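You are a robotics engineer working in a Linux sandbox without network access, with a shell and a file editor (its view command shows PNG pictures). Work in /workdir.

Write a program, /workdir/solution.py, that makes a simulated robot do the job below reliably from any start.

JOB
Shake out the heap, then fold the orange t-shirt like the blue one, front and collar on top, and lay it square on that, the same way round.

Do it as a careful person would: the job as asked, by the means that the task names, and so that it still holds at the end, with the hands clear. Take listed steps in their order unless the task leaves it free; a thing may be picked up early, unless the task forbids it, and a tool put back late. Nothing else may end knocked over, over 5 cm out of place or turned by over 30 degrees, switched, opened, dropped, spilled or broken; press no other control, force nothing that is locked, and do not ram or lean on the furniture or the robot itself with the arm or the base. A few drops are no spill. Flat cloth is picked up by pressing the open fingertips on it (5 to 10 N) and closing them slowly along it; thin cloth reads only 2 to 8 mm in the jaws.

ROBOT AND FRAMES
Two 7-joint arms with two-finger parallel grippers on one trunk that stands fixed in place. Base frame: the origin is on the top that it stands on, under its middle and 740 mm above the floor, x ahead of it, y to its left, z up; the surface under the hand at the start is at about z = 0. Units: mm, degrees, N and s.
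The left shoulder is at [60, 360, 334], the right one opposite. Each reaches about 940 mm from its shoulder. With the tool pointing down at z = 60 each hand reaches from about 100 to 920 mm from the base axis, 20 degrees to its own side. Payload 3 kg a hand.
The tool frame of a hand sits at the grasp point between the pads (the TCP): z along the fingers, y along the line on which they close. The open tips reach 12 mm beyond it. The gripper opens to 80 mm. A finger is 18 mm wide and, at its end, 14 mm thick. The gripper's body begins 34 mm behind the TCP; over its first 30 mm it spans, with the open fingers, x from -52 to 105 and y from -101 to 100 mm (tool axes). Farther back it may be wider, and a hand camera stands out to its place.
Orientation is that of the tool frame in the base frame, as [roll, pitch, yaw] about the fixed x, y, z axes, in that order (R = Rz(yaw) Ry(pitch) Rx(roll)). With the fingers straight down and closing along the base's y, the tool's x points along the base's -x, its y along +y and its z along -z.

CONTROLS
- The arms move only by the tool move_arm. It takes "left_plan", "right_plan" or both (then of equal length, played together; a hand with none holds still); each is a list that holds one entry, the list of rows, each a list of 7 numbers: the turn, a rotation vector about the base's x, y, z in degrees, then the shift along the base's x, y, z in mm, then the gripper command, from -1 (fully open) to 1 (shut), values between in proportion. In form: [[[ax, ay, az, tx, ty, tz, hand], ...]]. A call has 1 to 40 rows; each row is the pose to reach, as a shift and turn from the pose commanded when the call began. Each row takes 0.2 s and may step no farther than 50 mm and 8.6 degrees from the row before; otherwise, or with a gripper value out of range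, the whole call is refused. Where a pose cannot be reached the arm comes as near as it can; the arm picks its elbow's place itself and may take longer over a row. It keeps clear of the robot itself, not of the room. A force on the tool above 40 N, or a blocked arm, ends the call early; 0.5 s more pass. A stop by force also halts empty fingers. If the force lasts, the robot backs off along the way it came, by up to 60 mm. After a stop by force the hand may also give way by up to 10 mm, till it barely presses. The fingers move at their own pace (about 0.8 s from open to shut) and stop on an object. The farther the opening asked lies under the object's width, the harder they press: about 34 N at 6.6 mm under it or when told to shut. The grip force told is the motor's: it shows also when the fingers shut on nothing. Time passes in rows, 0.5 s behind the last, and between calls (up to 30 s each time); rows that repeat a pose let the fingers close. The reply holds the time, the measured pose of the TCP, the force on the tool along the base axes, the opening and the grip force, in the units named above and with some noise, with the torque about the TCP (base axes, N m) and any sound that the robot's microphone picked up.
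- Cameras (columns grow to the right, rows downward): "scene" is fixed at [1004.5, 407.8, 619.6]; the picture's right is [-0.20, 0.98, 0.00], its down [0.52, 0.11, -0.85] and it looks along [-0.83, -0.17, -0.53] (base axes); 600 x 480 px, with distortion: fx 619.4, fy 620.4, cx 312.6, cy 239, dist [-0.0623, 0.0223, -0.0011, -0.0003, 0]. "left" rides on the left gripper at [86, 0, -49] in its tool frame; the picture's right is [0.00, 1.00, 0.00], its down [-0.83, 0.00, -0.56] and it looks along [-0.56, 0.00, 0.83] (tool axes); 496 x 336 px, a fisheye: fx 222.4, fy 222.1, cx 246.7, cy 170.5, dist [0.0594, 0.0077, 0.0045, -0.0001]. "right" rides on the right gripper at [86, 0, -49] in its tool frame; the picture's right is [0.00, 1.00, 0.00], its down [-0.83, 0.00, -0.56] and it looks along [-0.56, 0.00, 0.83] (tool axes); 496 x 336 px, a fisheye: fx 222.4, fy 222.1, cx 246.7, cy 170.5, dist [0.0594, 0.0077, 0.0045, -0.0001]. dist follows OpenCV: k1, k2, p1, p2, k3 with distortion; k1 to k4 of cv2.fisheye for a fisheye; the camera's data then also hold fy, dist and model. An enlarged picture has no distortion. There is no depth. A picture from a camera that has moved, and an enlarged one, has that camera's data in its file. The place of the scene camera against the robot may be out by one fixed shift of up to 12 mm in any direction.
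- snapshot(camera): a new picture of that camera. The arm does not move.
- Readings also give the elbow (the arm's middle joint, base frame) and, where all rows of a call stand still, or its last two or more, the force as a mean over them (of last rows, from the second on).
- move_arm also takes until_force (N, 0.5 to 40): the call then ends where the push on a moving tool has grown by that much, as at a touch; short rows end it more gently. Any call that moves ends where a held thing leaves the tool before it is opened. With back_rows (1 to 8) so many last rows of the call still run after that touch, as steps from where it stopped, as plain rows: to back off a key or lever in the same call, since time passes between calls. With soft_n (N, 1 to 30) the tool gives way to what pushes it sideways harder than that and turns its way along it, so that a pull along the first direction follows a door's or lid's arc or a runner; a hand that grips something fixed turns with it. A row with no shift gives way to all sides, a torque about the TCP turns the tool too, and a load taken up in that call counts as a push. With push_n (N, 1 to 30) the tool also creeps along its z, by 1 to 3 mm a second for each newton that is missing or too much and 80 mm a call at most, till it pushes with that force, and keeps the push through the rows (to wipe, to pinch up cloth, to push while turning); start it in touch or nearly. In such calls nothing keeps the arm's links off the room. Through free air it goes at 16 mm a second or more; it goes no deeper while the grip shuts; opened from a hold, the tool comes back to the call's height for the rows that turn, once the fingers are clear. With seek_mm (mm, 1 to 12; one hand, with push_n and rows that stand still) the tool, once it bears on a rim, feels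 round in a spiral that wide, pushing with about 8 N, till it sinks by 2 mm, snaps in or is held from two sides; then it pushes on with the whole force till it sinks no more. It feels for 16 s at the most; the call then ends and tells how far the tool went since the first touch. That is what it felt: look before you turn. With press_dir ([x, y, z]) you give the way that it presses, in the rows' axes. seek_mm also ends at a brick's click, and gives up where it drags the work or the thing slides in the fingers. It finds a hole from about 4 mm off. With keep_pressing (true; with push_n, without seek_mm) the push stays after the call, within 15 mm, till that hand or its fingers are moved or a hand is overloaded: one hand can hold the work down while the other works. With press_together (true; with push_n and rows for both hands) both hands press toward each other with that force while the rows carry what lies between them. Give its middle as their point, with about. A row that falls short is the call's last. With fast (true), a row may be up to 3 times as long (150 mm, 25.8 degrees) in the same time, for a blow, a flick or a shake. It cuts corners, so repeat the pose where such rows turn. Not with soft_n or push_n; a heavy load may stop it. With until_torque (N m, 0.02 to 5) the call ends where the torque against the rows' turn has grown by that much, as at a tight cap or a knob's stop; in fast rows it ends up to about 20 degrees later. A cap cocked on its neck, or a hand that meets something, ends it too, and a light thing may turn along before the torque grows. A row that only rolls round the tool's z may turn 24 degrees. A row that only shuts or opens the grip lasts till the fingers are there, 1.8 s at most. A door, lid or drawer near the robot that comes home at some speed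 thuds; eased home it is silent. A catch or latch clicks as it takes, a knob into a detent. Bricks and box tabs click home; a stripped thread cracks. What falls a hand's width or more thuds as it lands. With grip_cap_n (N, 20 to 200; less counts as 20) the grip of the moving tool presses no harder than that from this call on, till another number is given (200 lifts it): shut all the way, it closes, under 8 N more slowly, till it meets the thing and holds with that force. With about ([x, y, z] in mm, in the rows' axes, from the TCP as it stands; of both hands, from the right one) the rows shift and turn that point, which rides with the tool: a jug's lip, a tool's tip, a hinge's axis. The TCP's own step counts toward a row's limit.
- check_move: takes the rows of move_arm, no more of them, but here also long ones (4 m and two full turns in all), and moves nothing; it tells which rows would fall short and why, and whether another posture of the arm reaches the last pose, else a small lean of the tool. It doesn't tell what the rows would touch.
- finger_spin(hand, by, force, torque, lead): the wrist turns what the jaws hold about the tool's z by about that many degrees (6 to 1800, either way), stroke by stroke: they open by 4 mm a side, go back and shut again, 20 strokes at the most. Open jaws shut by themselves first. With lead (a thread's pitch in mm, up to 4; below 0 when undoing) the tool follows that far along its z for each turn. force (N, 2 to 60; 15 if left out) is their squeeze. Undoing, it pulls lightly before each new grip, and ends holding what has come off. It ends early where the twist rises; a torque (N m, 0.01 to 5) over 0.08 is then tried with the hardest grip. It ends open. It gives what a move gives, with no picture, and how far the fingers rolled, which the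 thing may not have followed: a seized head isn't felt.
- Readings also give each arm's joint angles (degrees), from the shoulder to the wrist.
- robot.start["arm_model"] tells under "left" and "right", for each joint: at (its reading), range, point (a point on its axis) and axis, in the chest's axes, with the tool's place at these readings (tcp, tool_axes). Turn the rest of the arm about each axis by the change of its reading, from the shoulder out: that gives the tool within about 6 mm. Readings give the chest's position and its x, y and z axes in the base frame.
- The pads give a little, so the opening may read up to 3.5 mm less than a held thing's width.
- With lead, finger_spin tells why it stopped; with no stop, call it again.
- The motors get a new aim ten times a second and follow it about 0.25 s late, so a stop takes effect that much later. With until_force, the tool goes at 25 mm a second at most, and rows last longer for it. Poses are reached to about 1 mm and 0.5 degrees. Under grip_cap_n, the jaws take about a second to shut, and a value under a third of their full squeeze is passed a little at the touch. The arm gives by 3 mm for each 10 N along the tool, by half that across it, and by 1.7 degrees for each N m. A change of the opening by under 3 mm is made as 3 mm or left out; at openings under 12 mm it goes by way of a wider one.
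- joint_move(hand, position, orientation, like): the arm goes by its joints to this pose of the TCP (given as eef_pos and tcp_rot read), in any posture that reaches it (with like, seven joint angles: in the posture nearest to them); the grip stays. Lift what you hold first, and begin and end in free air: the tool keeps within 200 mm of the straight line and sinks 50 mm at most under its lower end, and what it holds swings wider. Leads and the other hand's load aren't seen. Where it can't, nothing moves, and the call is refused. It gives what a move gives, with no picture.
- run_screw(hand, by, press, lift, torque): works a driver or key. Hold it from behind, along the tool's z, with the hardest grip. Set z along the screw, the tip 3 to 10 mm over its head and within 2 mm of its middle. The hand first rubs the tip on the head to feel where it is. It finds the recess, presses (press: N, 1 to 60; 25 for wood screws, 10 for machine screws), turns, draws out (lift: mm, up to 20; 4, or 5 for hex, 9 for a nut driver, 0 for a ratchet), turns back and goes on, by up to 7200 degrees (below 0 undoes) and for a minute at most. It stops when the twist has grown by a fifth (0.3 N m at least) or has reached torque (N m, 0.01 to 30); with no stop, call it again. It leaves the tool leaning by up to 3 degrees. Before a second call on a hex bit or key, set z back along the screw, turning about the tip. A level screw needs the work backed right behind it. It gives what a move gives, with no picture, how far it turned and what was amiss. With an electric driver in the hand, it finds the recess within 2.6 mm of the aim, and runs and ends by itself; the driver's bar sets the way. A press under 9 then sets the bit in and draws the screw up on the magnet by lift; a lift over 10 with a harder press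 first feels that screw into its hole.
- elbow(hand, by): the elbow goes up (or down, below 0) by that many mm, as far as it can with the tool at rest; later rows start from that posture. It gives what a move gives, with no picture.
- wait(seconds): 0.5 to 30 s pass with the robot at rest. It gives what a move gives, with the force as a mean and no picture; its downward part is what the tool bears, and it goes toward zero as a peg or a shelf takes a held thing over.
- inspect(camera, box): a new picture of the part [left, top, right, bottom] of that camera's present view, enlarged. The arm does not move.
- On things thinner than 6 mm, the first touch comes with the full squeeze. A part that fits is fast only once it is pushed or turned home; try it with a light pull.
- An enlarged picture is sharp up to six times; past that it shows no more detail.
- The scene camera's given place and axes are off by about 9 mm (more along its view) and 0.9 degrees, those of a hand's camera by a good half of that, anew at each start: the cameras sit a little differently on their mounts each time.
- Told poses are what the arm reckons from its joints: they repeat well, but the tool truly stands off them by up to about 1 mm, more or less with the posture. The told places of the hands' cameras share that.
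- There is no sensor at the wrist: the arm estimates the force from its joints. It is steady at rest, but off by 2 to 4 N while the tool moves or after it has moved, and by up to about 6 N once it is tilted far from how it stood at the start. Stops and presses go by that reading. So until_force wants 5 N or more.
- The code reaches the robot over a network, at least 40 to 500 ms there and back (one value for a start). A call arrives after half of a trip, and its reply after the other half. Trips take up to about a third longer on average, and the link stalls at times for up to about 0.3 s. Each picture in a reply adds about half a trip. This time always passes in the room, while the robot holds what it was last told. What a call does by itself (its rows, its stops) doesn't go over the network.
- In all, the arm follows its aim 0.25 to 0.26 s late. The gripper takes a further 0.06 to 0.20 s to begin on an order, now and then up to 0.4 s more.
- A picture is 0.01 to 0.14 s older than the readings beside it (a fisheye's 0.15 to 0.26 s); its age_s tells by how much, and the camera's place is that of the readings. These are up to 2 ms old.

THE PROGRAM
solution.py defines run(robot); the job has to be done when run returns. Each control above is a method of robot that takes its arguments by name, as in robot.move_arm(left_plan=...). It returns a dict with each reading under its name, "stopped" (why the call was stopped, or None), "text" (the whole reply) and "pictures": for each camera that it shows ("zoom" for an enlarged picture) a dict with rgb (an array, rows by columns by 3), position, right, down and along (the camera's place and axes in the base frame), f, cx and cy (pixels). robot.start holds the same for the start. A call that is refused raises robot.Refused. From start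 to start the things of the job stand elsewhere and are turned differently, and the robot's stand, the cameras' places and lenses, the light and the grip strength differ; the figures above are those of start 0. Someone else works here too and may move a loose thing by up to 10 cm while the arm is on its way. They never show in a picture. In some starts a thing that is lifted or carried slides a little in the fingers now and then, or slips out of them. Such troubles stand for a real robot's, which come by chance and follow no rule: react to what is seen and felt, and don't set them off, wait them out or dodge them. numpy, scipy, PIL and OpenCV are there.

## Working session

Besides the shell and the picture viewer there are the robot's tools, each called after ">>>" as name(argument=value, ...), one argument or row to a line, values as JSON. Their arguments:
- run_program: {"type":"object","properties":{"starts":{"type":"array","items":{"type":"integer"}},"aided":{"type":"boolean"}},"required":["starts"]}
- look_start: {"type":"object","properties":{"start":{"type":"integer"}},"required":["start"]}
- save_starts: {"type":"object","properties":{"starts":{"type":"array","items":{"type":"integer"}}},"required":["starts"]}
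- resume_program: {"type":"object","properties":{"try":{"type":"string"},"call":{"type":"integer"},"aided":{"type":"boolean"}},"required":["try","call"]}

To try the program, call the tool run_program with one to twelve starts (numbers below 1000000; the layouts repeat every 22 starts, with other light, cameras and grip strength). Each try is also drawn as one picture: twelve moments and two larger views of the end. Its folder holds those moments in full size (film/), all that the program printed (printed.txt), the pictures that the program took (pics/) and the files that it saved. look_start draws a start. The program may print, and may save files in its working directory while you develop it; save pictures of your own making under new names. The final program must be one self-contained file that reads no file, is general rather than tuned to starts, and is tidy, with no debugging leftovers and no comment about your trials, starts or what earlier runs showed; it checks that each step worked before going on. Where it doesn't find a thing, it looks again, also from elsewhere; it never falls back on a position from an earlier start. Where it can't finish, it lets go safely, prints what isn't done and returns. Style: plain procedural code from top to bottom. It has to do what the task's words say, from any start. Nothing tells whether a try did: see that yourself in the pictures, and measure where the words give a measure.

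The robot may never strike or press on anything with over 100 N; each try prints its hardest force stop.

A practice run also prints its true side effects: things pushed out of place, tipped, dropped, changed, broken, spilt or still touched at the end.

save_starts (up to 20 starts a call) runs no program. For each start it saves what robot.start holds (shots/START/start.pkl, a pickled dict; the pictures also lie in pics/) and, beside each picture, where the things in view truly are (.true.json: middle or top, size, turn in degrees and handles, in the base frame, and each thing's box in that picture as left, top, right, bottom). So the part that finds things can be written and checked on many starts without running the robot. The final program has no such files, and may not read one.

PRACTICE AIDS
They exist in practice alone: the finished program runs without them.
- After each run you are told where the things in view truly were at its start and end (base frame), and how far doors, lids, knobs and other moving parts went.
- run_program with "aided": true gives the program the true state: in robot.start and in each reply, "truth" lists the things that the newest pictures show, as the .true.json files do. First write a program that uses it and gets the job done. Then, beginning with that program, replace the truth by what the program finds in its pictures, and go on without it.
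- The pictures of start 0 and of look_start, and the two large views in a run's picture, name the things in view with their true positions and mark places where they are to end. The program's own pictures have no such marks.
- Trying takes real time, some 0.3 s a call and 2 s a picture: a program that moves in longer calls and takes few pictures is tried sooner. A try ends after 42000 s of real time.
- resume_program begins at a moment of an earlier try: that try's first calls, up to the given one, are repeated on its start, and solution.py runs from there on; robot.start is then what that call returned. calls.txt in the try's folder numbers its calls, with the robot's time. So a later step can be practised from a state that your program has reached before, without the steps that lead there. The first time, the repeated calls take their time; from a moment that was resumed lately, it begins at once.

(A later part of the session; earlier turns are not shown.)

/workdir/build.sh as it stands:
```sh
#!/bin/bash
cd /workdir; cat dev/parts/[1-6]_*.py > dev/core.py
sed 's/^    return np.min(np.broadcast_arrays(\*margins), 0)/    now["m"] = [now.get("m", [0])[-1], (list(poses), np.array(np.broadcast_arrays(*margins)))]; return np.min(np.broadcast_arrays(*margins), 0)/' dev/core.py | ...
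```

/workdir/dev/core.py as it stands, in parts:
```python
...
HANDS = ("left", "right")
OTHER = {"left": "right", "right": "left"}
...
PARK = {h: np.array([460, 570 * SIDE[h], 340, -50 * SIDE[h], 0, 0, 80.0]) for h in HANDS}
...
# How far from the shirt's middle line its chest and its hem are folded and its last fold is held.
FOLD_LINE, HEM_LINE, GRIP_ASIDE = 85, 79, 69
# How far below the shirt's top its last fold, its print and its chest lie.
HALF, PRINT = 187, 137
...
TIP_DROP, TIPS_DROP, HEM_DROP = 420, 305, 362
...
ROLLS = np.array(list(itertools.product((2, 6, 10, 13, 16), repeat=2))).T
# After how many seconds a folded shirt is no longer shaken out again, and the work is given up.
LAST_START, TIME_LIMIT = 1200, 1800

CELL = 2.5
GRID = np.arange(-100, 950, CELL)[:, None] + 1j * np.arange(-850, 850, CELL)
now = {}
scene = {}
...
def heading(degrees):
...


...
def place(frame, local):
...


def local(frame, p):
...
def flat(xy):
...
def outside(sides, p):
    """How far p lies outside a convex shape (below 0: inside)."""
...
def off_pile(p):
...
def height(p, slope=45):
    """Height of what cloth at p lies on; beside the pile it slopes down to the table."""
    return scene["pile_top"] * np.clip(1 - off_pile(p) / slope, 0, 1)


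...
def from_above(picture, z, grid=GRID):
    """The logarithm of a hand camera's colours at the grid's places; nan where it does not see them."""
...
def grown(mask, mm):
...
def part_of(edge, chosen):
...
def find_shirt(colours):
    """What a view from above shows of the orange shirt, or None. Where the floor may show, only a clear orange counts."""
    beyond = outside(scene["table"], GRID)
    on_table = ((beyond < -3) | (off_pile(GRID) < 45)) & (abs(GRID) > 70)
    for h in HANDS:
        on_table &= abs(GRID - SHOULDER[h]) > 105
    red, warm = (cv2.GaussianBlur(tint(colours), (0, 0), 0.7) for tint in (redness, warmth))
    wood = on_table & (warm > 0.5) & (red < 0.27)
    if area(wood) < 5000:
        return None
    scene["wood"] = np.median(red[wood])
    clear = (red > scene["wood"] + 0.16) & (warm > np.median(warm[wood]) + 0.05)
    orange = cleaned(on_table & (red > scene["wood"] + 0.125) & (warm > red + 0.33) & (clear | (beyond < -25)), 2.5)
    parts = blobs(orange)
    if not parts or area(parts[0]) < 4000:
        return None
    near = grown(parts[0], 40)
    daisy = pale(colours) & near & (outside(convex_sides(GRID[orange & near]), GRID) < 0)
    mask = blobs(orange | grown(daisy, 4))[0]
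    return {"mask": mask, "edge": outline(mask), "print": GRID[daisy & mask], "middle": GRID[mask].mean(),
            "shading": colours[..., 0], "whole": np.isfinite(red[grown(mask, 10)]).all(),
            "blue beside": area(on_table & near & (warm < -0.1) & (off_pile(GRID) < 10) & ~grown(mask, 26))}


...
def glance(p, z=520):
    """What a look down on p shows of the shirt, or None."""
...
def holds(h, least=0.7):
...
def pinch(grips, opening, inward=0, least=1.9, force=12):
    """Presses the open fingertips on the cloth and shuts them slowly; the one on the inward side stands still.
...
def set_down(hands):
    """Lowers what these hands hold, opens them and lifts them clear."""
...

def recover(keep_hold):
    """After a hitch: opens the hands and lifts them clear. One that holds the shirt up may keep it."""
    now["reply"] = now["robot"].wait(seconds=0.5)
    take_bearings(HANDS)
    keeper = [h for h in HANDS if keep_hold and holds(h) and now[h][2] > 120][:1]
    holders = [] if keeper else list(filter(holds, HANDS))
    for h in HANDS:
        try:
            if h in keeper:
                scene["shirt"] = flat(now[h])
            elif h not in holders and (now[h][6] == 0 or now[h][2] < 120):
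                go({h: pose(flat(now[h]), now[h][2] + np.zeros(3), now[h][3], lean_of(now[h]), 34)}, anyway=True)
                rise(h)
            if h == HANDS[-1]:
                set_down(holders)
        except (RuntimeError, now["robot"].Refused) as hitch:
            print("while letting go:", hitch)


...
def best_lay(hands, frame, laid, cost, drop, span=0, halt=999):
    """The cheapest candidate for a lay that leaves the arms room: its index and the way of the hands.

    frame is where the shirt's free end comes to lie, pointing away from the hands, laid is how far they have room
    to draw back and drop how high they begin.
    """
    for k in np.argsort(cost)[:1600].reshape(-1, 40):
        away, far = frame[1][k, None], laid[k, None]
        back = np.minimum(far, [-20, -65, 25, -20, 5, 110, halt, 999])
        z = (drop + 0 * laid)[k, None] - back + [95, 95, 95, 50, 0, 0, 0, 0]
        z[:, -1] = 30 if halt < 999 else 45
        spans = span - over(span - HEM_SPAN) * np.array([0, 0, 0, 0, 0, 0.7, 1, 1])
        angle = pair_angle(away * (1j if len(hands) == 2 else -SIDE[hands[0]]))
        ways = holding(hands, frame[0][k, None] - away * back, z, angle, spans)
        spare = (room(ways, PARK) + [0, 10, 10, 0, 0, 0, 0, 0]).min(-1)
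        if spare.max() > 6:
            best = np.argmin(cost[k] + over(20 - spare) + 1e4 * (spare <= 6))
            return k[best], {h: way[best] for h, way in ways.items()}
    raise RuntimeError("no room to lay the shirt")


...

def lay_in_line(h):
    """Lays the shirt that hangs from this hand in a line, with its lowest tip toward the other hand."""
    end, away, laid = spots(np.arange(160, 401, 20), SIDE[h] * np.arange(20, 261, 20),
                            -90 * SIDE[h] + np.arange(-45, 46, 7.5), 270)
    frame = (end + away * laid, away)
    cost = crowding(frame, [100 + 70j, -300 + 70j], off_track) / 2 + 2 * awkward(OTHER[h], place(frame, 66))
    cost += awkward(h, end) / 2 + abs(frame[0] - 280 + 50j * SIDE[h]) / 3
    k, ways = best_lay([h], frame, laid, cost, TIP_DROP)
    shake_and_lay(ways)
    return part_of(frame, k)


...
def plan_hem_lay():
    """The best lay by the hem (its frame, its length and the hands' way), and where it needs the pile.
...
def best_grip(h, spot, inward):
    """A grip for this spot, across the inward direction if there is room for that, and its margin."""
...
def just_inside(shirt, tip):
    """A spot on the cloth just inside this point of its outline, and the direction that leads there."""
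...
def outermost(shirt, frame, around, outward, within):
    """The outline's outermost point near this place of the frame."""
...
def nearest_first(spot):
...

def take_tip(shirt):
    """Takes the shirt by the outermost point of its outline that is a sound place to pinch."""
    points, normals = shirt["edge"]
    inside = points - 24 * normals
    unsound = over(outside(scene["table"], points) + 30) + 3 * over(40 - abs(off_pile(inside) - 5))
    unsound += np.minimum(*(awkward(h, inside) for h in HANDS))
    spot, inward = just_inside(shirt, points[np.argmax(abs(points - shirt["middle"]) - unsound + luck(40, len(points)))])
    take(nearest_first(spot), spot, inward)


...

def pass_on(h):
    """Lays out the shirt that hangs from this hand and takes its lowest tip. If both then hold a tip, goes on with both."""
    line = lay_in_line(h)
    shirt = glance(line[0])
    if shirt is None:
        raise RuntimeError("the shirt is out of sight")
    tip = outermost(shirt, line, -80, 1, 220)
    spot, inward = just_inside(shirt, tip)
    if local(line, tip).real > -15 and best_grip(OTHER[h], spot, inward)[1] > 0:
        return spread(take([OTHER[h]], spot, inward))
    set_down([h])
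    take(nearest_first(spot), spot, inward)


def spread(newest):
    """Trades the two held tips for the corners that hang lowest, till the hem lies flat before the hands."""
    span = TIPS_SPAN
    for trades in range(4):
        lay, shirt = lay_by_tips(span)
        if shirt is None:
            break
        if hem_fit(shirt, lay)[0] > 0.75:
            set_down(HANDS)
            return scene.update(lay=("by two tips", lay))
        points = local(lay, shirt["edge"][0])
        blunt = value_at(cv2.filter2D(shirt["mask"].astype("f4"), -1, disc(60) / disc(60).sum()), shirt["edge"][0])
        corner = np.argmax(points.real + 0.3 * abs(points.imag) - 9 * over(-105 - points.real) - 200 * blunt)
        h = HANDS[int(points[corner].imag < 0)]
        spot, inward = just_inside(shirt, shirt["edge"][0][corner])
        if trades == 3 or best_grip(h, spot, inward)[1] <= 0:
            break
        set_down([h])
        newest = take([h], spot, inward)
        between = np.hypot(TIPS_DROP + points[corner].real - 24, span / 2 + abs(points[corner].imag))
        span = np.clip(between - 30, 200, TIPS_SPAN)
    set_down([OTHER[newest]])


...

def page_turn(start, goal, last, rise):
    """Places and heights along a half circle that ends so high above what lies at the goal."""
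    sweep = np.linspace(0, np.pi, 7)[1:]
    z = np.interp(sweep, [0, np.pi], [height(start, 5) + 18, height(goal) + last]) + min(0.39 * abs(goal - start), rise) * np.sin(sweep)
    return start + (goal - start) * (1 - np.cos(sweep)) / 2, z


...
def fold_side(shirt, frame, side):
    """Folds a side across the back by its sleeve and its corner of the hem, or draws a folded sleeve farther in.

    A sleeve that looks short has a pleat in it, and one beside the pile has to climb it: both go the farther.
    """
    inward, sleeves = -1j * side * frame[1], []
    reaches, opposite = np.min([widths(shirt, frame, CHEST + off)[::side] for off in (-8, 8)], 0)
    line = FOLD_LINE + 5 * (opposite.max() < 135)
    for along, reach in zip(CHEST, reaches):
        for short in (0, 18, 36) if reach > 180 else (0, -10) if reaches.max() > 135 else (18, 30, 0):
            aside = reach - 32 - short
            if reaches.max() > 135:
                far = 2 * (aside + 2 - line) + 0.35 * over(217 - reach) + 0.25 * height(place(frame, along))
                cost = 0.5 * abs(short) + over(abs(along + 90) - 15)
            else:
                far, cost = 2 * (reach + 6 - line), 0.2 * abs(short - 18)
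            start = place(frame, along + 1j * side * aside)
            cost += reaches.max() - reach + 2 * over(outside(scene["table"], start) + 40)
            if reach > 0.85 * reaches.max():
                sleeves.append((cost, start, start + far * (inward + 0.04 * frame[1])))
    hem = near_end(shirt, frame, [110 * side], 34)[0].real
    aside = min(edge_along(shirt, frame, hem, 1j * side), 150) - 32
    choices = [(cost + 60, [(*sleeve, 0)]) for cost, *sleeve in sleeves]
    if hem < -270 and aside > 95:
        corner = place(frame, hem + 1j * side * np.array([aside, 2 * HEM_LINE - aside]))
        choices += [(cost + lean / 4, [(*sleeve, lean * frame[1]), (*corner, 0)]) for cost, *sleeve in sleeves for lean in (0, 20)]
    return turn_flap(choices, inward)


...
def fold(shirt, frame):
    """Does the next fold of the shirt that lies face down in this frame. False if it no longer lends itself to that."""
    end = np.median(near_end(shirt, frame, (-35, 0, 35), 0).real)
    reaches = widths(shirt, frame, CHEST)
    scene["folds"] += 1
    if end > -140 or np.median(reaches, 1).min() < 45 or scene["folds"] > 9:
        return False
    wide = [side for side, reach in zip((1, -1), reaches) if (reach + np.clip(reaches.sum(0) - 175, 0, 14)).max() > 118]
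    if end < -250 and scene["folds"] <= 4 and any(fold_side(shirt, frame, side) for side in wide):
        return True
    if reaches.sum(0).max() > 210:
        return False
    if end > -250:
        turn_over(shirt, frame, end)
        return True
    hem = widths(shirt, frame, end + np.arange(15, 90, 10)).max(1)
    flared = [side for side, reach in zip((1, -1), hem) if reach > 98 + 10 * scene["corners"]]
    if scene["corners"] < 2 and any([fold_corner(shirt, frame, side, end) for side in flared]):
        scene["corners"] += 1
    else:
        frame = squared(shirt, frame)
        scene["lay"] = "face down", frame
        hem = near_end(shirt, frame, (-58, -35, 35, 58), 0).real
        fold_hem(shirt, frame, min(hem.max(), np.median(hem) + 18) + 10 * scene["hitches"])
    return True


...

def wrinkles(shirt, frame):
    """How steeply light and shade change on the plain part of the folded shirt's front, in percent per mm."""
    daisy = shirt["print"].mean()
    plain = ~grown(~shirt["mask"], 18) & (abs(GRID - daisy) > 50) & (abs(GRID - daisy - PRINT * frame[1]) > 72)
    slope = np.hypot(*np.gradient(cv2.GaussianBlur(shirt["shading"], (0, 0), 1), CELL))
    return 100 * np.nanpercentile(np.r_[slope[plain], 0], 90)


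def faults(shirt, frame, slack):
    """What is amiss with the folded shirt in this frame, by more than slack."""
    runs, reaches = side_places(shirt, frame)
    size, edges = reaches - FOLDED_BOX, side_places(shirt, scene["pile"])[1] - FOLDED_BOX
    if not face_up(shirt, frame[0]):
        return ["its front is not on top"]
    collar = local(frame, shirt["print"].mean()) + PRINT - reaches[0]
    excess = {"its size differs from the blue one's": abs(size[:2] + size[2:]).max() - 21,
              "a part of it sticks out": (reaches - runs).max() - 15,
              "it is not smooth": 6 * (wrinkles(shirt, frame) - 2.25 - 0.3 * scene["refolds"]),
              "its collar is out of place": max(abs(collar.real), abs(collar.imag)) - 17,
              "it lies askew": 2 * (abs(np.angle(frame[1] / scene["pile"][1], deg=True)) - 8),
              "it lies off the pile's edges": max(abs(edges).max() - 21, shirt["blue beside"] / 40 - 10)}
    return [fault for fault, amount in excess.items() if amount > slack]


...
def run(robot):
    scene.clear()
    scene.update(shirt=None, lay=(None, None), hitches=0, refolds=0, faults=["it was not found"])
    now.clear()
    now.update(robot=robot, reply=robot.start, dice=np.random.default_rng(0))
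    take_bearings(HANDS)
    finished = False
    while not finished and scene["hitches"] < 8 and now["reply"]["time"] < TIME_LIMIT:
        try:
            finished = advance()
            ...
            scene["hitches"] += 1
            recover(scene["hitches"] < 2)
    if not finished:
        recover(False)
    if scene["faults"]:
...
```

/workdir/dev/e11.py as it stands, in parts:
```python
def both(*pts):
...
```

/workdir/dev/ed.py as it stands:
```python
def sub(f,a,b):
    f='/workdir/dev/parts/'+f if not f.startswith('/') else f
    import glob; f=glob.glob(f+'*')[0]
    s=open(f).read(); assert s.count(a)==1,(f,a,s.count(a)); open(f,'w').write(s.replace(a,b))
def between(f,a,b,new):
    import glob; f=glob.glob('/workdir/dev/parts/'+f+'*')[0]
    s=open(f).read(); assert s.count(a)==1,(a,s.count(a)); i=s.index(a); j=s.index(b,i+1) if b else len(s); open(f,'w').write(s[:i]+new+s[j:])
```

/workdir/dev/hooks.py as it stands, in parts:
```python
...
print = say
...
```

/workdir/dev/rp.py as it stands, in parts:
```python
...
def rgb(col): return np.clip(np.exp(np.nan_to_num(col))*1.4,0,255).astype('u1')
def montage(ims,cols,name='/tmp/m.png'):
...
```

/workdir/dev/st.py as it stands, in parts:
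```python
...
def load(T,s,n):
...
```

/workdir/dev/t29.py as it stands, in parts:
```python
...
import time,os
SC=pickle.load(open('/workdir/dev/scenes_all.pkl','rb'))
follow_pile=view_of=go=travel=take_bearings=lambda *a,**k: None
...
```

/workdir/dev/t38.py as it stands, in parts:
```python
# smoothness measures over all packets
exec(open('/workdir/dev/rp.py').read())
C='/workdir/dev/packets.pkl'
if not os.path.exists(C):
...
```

View /tmp/m.png

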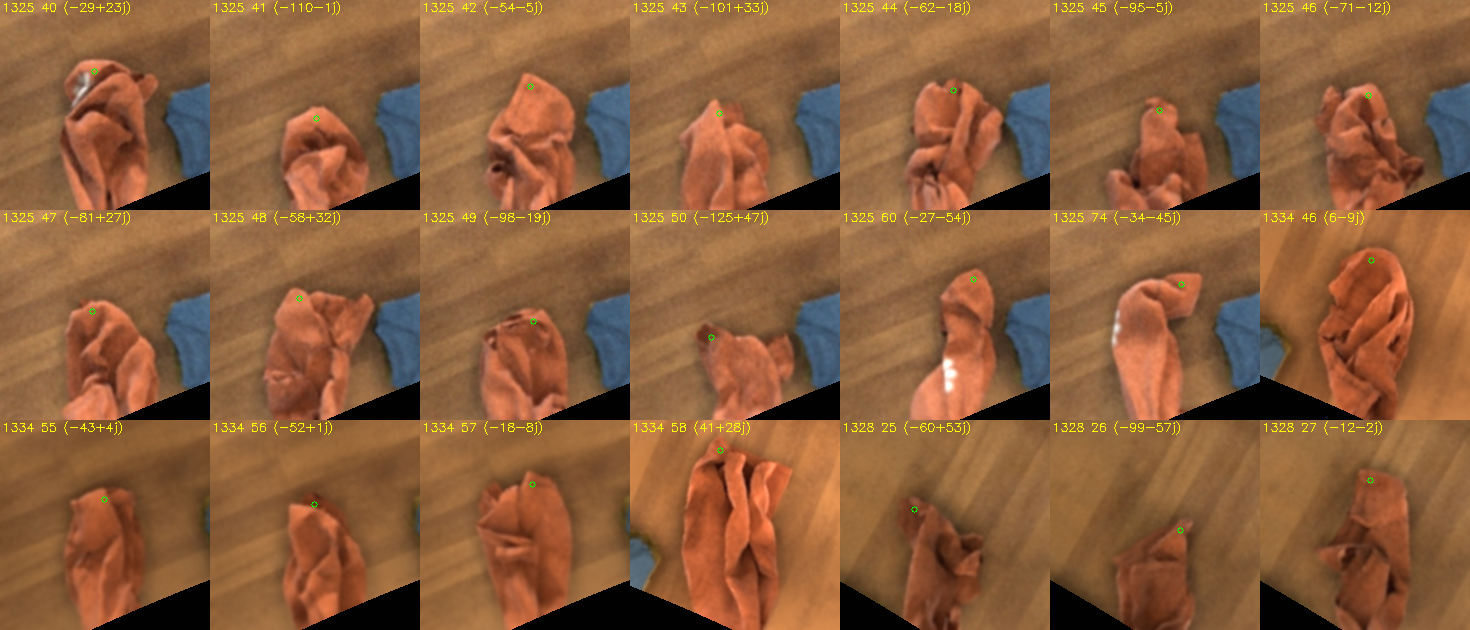

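```bash
cd /workdir && python3 -c "
from PIL import Image; import numpy as np
Image.fromarray(np.hstack([np.array(Image.open('runs/074_start1325/film/'+f).convert('RGB').crop((150,0,450,300)).resize((500,500),Image.BICUBIC)) for f in ('01_55s.png','06_658s.png','07_817s.png')])).save('/tmp/m.png')"; awk '$2>44 && $2<66' runs/074_start1325/calls.txt | tr '\n' ';'
```

```text
26 45.9 s move_arm;27 48.8 s move_arm;28 51.7 s move_arm;29 55.3 s move_arm;30 58.7 s move_arm;31 62.6 s joint_move;32 63.8 s wait;33 63.9 s snapshot;
```

View /tmp/m.png

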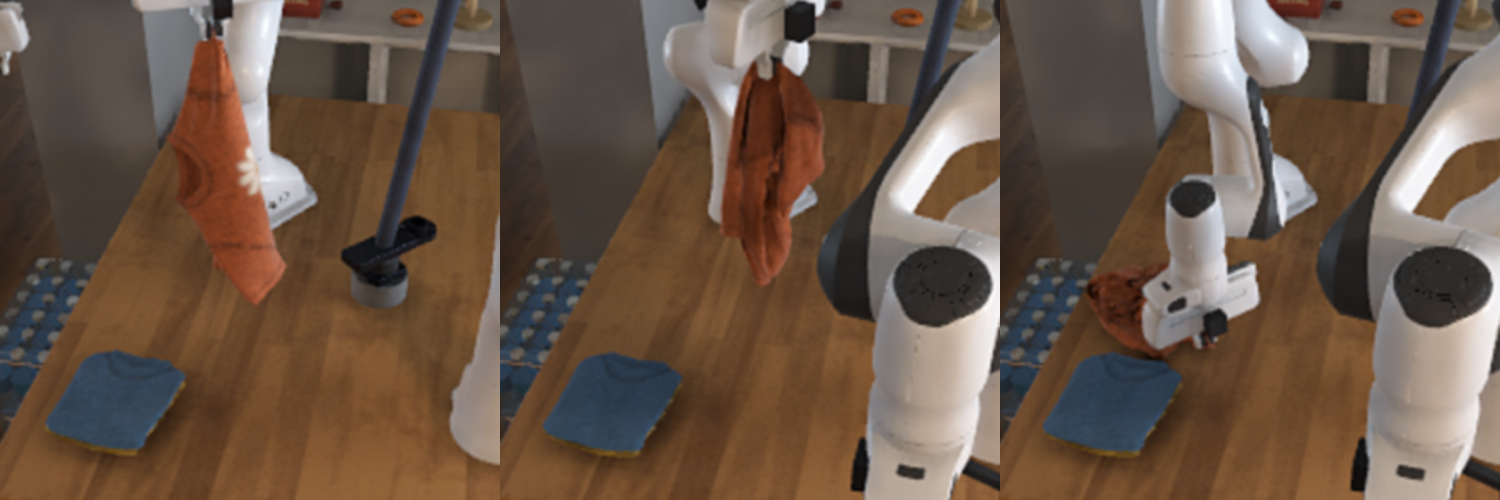

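```bash
cd /workdir && cat > /tmp/e.py <<'EOF'
exec(open('/workdir/dev/ed.py').read())
sub('1_','85, 79, 69','85, 81, 69')
sub('1_','''# After how many seconds a folded shirt is no longer shaken out again, and the work is given up.
LAST_START, TIME_LIMIT = 1200, 1800''','''# After how many seconds a folded shirt is no longer shaken out again, shaking is given up, and all work is.
LAST_START, LAST_SHAKE, TIME_LIMIT = 1400, 1800, 2100''')
sub('3_','"shading": colours[..., 0], ','"colours": colours, ')
sub('4_','''        z[:, -1] = 30 if halt < 999 else 45
''','''        z = np.maximum(z * (np.arange(8) < 7), 30 if halt < 999 else 45)
''')
sub('4_','''def recover(keep_hold):
    """After a hitch: opens the hands and lifts them clear. One that holds the shirt up may keep it."""''','''def recover(trusted):
    """After a hitch: opens the hands and lifts them clear. A trusted one that holds the shirt up keeps it."""''')
sub('4_','[h for h in HANDS if keep_hold and holds(h) and now[h][2] > 120][:1]','[h for h in trusted if holds(h, 1.5) and now[h][2] > 120][:1]')
sub('6_','recover(scene["hitches"] < 2)','recover([h for h in HANDS if f"{h} hand" not in str(hitch) and scene["hitches"] < 2])')
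sub('6_','recover(False)','recover([])')
sub('6_','now["reply"]["time"] < TIME_LIMIT:','now["reply"]["time"] < (TIME_LIMIT if scene["lay"][0] else LAST_SHAKE):')
sub('5_','def lay_in_line(h):','def lay_in_line(h, drop, far):')
sub('5_','np.arange(-45, 46, 7.5), 270)','np.arange(-45, 46, 7.5), far)')
sub('5_','[100 + 70j, -300 + 70j]','[370 - far + 70j, -30 - far + 70j]')
sub('5_','place(frame, 66))','place(frame, 336 - far))')
sub('5_','''    k, ways = best_lay([h], frame, laid, cost, TIP_DROP)
    shake_and_lay(ways)
    return part_of(frame, k)
''','''    k, ways = best_lay([h], frame, laid, cost, drop)
    shake_and_lay(ways)
    line = part_of(frame, k)
    shirt = glance(line[0])
    if shirt is None:
        raise RuntimeError("the shirt is out of sight")
    tip = outermost(shirt, line, -80, 1, 220)
    return local(line, tip).real, *just_inside(shirt, tip)
''')
sub('5_','''with its lowest tip toward the other hand."""''','''with its lowest tip toward the other hand.

    Gives how much farther that tip lies than this drop should put it, a spot just inside it and the way inward there.
    """''')
between('5_','def pass_on(h):','def spread(newest):','''def pass_on(h):
    """Lays out the shirt that hangs from this hand and takes its lowest tip. If both then hold a tip, goes on with both.

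    A shirt that hangs short is not held by a tip and lands in a heap; it is laid again from lower down and drawn out.
    """
    excess, spot, inward = lay_in_line(h, TIP_DROP, 270)
    if excess < 0:
        _, spot, inward = lay_in_line(h, TIP_DROP + max(excess, -130) - 40, 330)
    elif best_grip(OTHER[h], spot, inward)[1] > 0:
        return spread(take([OTHER[h]], spot, inward))
    set_down([h])
    take(nearest_first(spot), spot, inward)


''')
sub('5_','''def take_tip(shirt):
    """Takes the shirt by the outermost point of its outline that is a sound place to pinch."""''','''def take_tip(shirt, far_from):
    """Takes the shirt by the point of its outline that lies farthest from this one and is a sound place to pinch."""''')
sub('5_','np.argmax(abs(points - shirt["middle"]) - unsound','np.argmax(abs(points - far_from) - unsound')
sub('6_','        take_tip(shirt)\n','        take_tip(shirt, place(scene["pile"], -400) if how == "folded" else shirt["middle"])\n')
sub('6_','''    scene["folds"] += 1
''','''    scene["folds"] += not scene["hitches"]
''')
between('6_','def wrinkles(shirt, frame):','def faults(','''def wrinkles(shirt, frame):
    """How steeply light and shade change on the folded shirt's front, in percent per mm, leaving out changes of colour."""
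    front = ~grown(~shirt["mask"], 13) & (abs(GRID - shirt["print"].mean() - PRINT * frame[1]) > 72)
    slopes = np.nan_to_num(np.gradient(cv2.GaussianBlur(shirt["colours"], (0, 0), 1.3), CELL, axis=(0, 1)))[:, front]
    tints = slopes[..., 1:] - slopes[..., :1]
    of_tints = np.linalg.lstsq(tints.reshape(-1, 2), slopes[..., 0].ravel(), rcond=None)[0]
    return 100 * np.percentile(np.r_[np.hypot(*(slopes[..., 0] - tints @ of_tints)), 0], 90)


''')
sub('6_','6 * (wrinkles(shirt, frame) - 2.25 - 0.3 * scene["refolds"])','10 * (wrinkles(shirt, frame) - 1.6 - 0.07 * scene["refolds"])')
sub('6_','max(abs(edges).max() - 21,','max(abs(edges).max() - 20,')
sub('6_','''    z = np.interp(sweep, [0, np.pi], [height(start, 5) + 18, height(goal) + last]) + min(0.39 * abs(goal - start), rise) * np.sin(sweep)
    return start + (goal - start) * (1 - np.cos(sweep)) / 2, z
''','''    z = np.interp(sweep, [0, np.pi], [height(start, 5) + 18, height(goal) + last])
    return start + (goal - start) * (1 - np.cos(sweep)) / 2, z + min(0.39 * abs(goal - start), highest) * np.sin(sweep)
''')
sub('6_','def page_turn(start, goal, last, rise):','def page_turn(start, goal, last, highest):')
sub('6_','''(*corner, 0)]) for cost, *sleeve in sleeves for lean in (0, 20)]''','''(*corner, 0)])
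                    for cost, *sleeve in sleeves for lean in (0, 20)]''')
EOF
python3 /tmp/e.py; ./build.sh; awk 'length>130' dev/core.py; cat > /tmp/a.py <<'EOF'
exec(open('/workdir/dev/rp.py').read())
ims=[]
def take(hands,spot,inward):
    for h in hands:
        g,sp=best_grip(h,spot,inward)
        if sp>0: out.append((spot,g[h][3],h,sp)); return
    out.append((spot,0,'NONE',sp))
for name,p,sc in pickle.load(open('/workdir/dev/packets.pkl','rb'))[-27:]:
    scene.clear(); scene.update(sc); now.update({h:PARK[h] for h in HANDS},dice=np.random.default_rng(0)); z=scene['pile_top']+18; sh=find_shirt(from_above(p,z)); out=[]
    take_tip(sh,place(scene['pile'],-400)); fr=scene['pile']; spot,yaw,h,sp=out[0]
    k=(np.arange(170)-85)*1.6; im=rgb(from_above(p,z,place(fr,-k[:,None]-1j*k))).copy()
    cv2.line(im,*[(int(85-q.imag/1.6),int(85-q.real/1.6)) for q in local(fr,spot+np.array([20j,-20j])*heading(yaw))],(0,255,0),2); cv2.putText(im,f"{name} {h} {sp:.0f} {off_pile(spot):.0f}",(2,166),0,.38,(255,255,255)); ims.append(im)
montage(ims,9)
SC=pickle.load(open('/workdir/dev/scenes_all.pkl','rb'))
class Stop(Exception): pass
def shake_and_lay(w): raise Stop(w)
for L in sorted(SC):
    scene.clear(); scene.update(SC[L],lay=(None,None),hitches=0); scene['pile']=scene['needed']=plan_hem_lay()[1]; o=[]
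    for h in HANDS:
        for a in ((420,270),(250,330),(375,330)):
            try: lay_in_line(h,*a)
            except Stop as e: w=e.args[0][h]; o.append(f"{flat(w[4]):.0f}>{flat(w[6]):.0f} p{off_pile(np.linspace(flat(w[1]),flat(w[6]),9)).min():.0f} t{outside(scene['table'],flat(w[6])):.0f}")
            except RuntimeError: o.append('NOROOM')
    print(L,*o[:2],*o[3:5],'NOROOM' in o,sep=' | ')
print(w[:,2])
EOF
python3 /tmp/a.py
```

```text
1532 dev/core.py
0 | 279-45j>380+200j p121 t-236 | 276-40j>400+260j p124 t-179 | 279+45j>380-200j p131 t-115 | 276+40j>400-260j p134 t-59 | False
1 | 315-123j>280+140j p93 t-74 | 322-182j>280+140j p57 t-74 | 285+63j>320-200j p92 t-286 | 278+122j>320-200j p92 t-286 | False
2 | 279-45j>380+200j p193 t-110 | 276-54j>360+260j p189 t-82 | 271+36j>340-220j p102 t-343 | 276+54j>360-260j p92 t-329 | False
3 | 285-43j>320+220j p77 t-67 | 236-94j>320+220j p100 t-67 | 285+63j>320-200j p82 t-63 | 278+122j>320-200j p81 t-63 | False
4 | 279-45j>380+200j p146 t-288 | 276-40j>400+260j p147 t-231 | 279+45j>380-200j p220 t-120 | 276+40j>400-260j p224 t-64 | False
5 | 279-45j>380+200j p99 t-138 | 276-40j>400+260j p98 t-81 | 279+45j>380-200j p109 t-120 | 276+40j>400-260j p112 t-64 | False
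6 | 279-45j>380+200j p103 t-188 | 276-40j>400+260j p102 t-131 | 279+45j>380-200j p108 t-120 | 276+40j>400-260j p109 t-63 | False
7 | 279-45j>380+200j p103 t-140 | 276-40j>400+260j p102 t-83 | 279+45j>380-200j p108 t-71 | 256+74j>340-240j p138 t-71 | False
8 | 285-63j>320+200j p98 t-280 | 298-62j>340+260j p83 t-223 | 300+85j>300-180j p121 t-88 | 300+145j>300-180j p117 t-88 | False
9 | 285-63j>320+200j p96 t-180 | 256-54j>340+260j p92 t-123 | 320+85j>320-180j p90 t-75 | 320+145j>320-180j p88 t-75 | False
10 | 279-45j>380+200j p98 t-345 | 276-40j>400+260j p98 t-285 | 279+45j>380-200j p207 t-348 | 276+40j>400-260j p217 t-328 | False
11 | 279-45j>380+200j p131 t-235 | 276-40j>400+260j p132 t-179 | 279+45j>380-200j p206 t-118 | 276+40j>400-260j p212 t-61 | False
12 | 271-36j>340+220j p78 t-150 | 256-54j>340+260j p87 t-121 | 300+85j>300-180j p109 t-88 | 300+145j>300-180j p106 t-88 | False
14 | 279-45j>380+200j p146 t-140 | 276-40j>400+260j p154 t-83 | 279+45j>380-200j p157 t-117 | 276+40j>400-260j p164 t-60 | False
15 | 285-63j>320+200j p98 t-231 | 298-62j>340+260j p83 t-174 | 320+85j>320-180j p101 t-76 | 320+145j>320-180j p97 t-76 | False
17 | 279-45j>380+200j p193 t-106 | 276-54j>360+260j p189 t-78 | 271+36j>340-220j p102 t-343 | 276+54j>360-260j p92 t-329 | False
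19 | 279-45j>380+200j p112 t-135 | 276-40j>400+260j p111 t-78 | 279+45j>380-200j p119 t-121 | 276+40j>400-260j p121 t-64 | False
[490. 535. 445. 445. 370. 265.  45.  45.]
```

View /tmp/m.png

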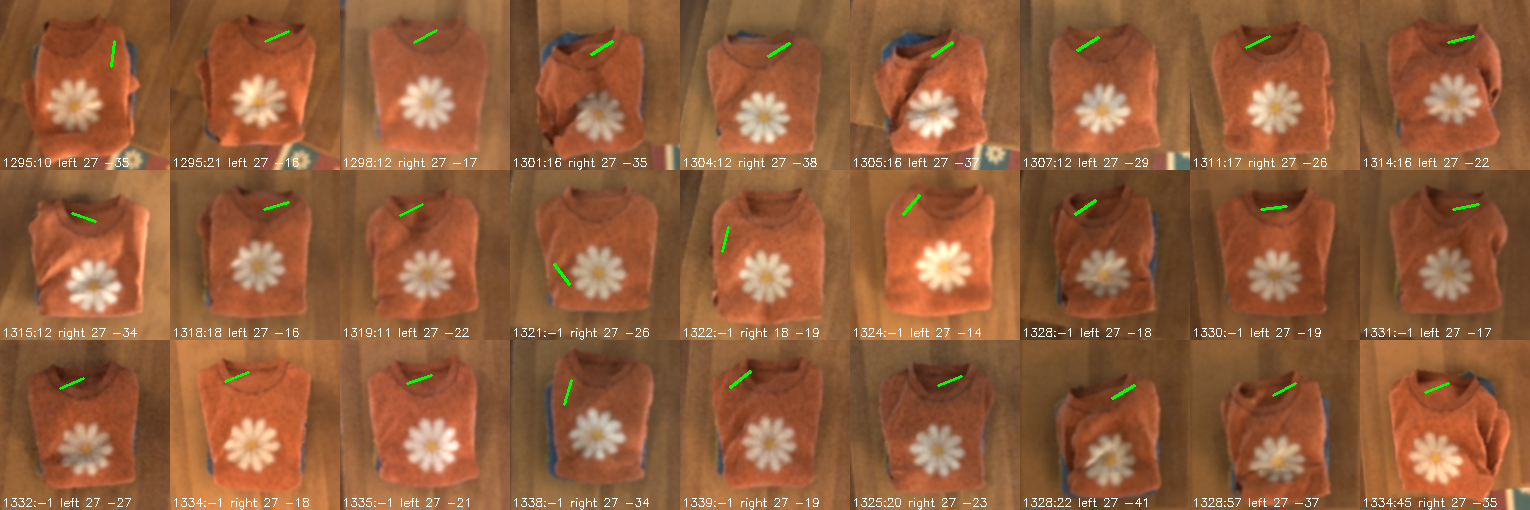

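```bash
cd /workdir && ./build.sh && wc -l dev/core.py && python3 -m pyflakes dev/core.py 2>&1 | head; timeout 500 python3 dev/t25.py 070 1301,1305,1318 2>&1 | tail -30
```

```text
1532 dev/core.py
1532 dev/core.py
python3.13: No module named pyflakes
1305 1 start push_pile -> False
1305 2 pushed push_pile -> False
1305 3 pushed push_pile -> False
1305 4 pushed push_pile take_tip -> False
1305 5 line lay_in_line lay_by_tips lay_by_tips lay_by_tips lay_by_tips -> None
1305 9 line lay_in_line lay_by_tips lay_by_tips lay_by_tips lay_by_tips -> None
1305 11 tips push_pile lay_by_hem -> False
1305 12 hem fold_side -> False
1305 13 sleeve fold_side -> False
1305 14 sleeve fold_hem -> False
1305 15 half turn_over -> False
folding it anew: a part of it sticks out; it is not smooth; it lies askew
1305 16 folded keep_folded take_tip -> False
1305 17 line lay_in_line lay_in_line -> None
1305 18 line lay_in_line lay_by_tips lay_by_tips lay_by_tips lay_by_tips -> None
1318 1 start push_pile -> False
1318 2 pushed push_pile take_tip -> False
1318 3 line lay_in_line lay_by_tips lay_by_tips lay_by_tips lay_by_tips -> None
1318 6 tips push_pile lay_by_hem -> False
1318 7 hem take_sleeve -> None
1318 8 line lay_in_line lay_by_tips lay_by_tips lay_by_tips lay_by_tips -> None
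1318 11 tips push_pile lay_by_hem -> False
1318 12 hem fold_side -> False
1318 13 sleeve fold_side -> False
1318 14 sleeve fold_side -> False
1318 15 sleeve fold_side -> False
1318 16 sleeve fold_hem -> False
1318 17 half turn_over -> False
1318 18 folded keep_folded push_pile -> False
1318 19 pushed keep_folded push_pile -> True
```

```bash
cd /workdir && diff -r dev/parts_074 dev/parts
```

```text
diff -r dev/parts_074/1_head.py dev/parts/1_head.py
46c46
< FOLD_LINE, HEM_LINE, GRIP_ASIDE = 85, 79, 69
---
> FOLD_LINE, HEM_LINE, GRIP_ASIDE = 85, 81, 69
61,62c61,62
< # After how many seconds a folded shirt is no longer shaken out again, and the work is given up.
< LAST_START, TIME_LIMIT = 1200, 1800
---
> # After how many seconds a folded shirt is no longer shaken out again, shaking is given up, and all work is.
> LAST_START, LAST_SHAKE, TIME_LIMIT = 1400, 1800, 2100
diff -r dev/parts_074/3_sight.py dev/parts/3_sight.py
308c308
<             "shading": colours[..., 0], "whole": np.isfinite(red[grown(mask, 10)]).all(),
---
>             "colours": colours, "whole": np.isfinite(red[grown(mask, 10)]).all(),
diff -r dev/parts_074/4_cloth.py dev/parts/4_cloth.py
186,187c186,187
< def recover(keep_hold):
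<     """After a hitch: opens the hands and lifts them clear. One that holds the shirt up may keep it."""
---
> def recover(trusted):
>     """After a hitch: opens the hands and lifts them clear. A trusted one that holds the shirt up keeps it."""
190c190
<     keeper = [h for h in HANDS if keep_hold and holds(h) and now[h][2] > 120][:1]
---
>     keeper = [h for h in trusted if holds(h, 1.5) and now[h][2] > 120][:1]
256c256
<         z[:, -1] = 30 if halt < 999 else 45
---
>         z = np.maximum(z * (np.arange(8) < 7), 30 if halt < 999 else 45)
diff -r dev/parts_074/5_spread.py dev/parts/5_spread.py
14,15c14,18
< def lay_in_line(h):
<     """Lays the shirt that hangs from this hand in a line, with its lowest tip toward the other hand."""
---
> def lay_in_line(h, drop, far):
>     """Lays the shirt that hangs from this hand in a line, with its lowest tip toward the other hand.
> 
>     Gives how much farther that tip lies than this drop should put it, a spot just inside it and the way inward there.
>     """
17c20
<                             -90 * SIDE[h] + np.arange(-45, 46, 7.5), 270)
---
>                             -90 * SIDE[h] + np.arange(-45, 46, 7.5), far)
19c22
<     cost = crowding(frame, [100 + 70j, -300 + 70j], off_track) / 2 + 2 * awkward(OTHER[h], place(frame, 66))
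---
>     cost = crowding(frame, [370 - far + 70j, -30 - far + 70j], off_track) / 2 + 2 * awkward(OTHER[h], place(frame, 336 - far))
21c24
<     k, ways = best_lay([h], frame, laid, cost, TIP_DROP)
---
>     k, ways = best_lay([h], frame, laid, cost, drop)
23c26,31
<     return part_of(frame, k)
---
>     line = part_of(frame, k)
>     shirt = glance(line[0])
>     if shirt is None:
>         raise RuntimeError("the shirt is out of sight")
>     tip = outermost(shirt, line, -80, 1, 220)
>     return local(line, tip).real, *just_inside(shirt, tip)
185,186c193,194
< def take_tip(shirt):
<     """Takes the shirt by the outermost point of its outline that is a sound place to pinch."""
---
> def take_tip(shirt, far_from):
>     """Takes the shirt by the point of its outline that lies farthest from this one and is a sound place to pinch."""
191c199
<     spot, inward = just_inside(shirt, points[np.argmax(abs(points - shirt["middle"]) - unsound + luck(40, len(points)))])
---
>     spot, inward = just_inside(shirt, points[np.argmax(abs(points - far_from) - unsound + luck(40, len(points)))])
207,214c215,222
<     """Lays out the shirt that hangs from this hand and takes its lowest tip. If both then hold a tip, goes on with both."""
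<     line = lay_in_line(h)
<     shirt = glance(line[0])
<     if shirt is None:
<         raise RuntimeError("the shirt is out of sight")
<     tip = outermost(shirt, line, -80, 1, 220)
<     spot, inward = just_inside(shirt, tip)
<     if local(line, tip).real > -15 and best_grip(OTHER[h], spot, inward)[1] > 0:
---
>     """Lays out the shirt that hangs from this hand and takes its lowest tip. If both then hold a tip, goes on with both.
> 
>     A shirt that hangs short is not held by a tip and lands in a heap; it is laid again from lower down and drawn out.
>     """
>     excess, spot, inward = lay_in_line(h, TIP_DROP, 270)
>     if excess < 0:
>         _, spot, inward = lay_in_line(h, TIP_DROP + max(excess, -130) - 40, 330)
>     elif best_grip(OTHER[h], spot, inward)[1] > 0:
diff -r dev/parts_074/6_fold.py dev/parts/6_fold.py
22c22
< def page_turn(start, goal, last, rise):
---
> def page_turn(start, goal, last, highest):
25,26c25,26
<     z = np.interp(sweep, [0, np.pi], [height(start, 5) + 18, height(goal) + last]) + min(0.39 * abs(goal - start), rise) * np.sin(sweep)
<     return start + (goal - start) * (1 - np.cos(sweep)) / 2, z
---
>     z = np.interp(sweep, [0, np.pi], [height(start, 5) + 18, height(goal) + last])
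>     return start + (goal - start) * (1 - np.cos(sweep)) / 2, z + min(0.39 * abs(goal - start), highest) * np.sin(sweep)
83c83,84
<         choices += [(cost + lean / 4, [(*sleeve, lean * frame[1]), (*corner, 0)]) for cost, *sleeve in sleeves for lean in (0, 20)]
---
>         choices += [(cost + lean / 4, [(*sleeve, lean * frame[1]), (*corner, 0)])
>                     for cost, *sleeve in sleeves for lean in (0, 20)]
179c180
<     scene["folds"] += 1
---
>     scene["folds"] += not scene["hitches"]
217,221c218,223
<     """How steeply light and shade change on the plain part of the folded shirt's front, in percent per mm."""
<     daisy = shirt["print"].mean()
<     plain = ~grown(~shirt["mask"], 18) & (abs(GRID - daisy) > 50) & (abs(GRID - daisy - PRINT * frame[1]) > 72)
<     slope = np.hypot(*np.gradient(cv2.GaussianBlur(shirt["shading"], (0, 0), 1), CELL))
<     return 100 * np.nanpercentile(np.r_[slope[plain], 0], 90)
---
>     """How steeply light and shade change on the folded shirt's front, in percent per mm, leaving out changes of colour."""
>     front = ~grown(~shirt["mask"], 13) & (abs(GRID - shirt["print"].mean() - PRINT * frame[1]) > 72)
>     slopes = np.nan_to_num(np.gradient(cv2.GaussianBlur(shirt["colours"], (0, 0), 1.3), CELL, axis=(0, 1)))[:, front]
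>     tints = slopes[..., 1:] - slopes[..., :1]
>     of_tints = np.linalg.lstsq(tints.reshape(-1, 2), slopes[..., 0].ravel(), rcond=None)[0]
>     return 100 * np.percentile(np.r_[np.hypot(*(slopes[..., 0] - tints @ of_tints)), 0], 90)
233c235
<               "it is not smooth": 6 * (wrinkles(shirt, frame) - 2.25 - 0.3 * scene["refolds"]),
---
>               "it is not smooth": 10 * (wrinkles(shirt, frame) - 1.6 - 0.07 * scene["refolds"]),
236c238
<               "it lies off the pile's edges": max(abs(edges).max() - 21, shirt["blue beside"] / 40 - 10)}
---
>               "it lies off the pile's edges": max(abs(edges).max() - 20, shirt["blue beside"] / 40 - 10)}
287c289
<         take_tip(shirt)
---
>         take_tip(shirt, place(scene["pile"], -400) if how == "folded" else shirt["middle"])
298c300
<     while not finished and scene["hitches"] < 8 and now["reply"]["time"] < TIME_LIMIT:
---
>     while not finished and scene["hitches"] < 8 and now["reply"]["time"] < (TIME_LIMIT if scene["lay"][0] else LAST_SHAKE):
305c307
<             recover(scene["hitches"] < 2)
---
>             recover([h for h in HANDS if f"{h} hand" not in str(hitch) and scene["hitches"] < 2])
307c309
<         recover(False)
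---
>         recover([])
```

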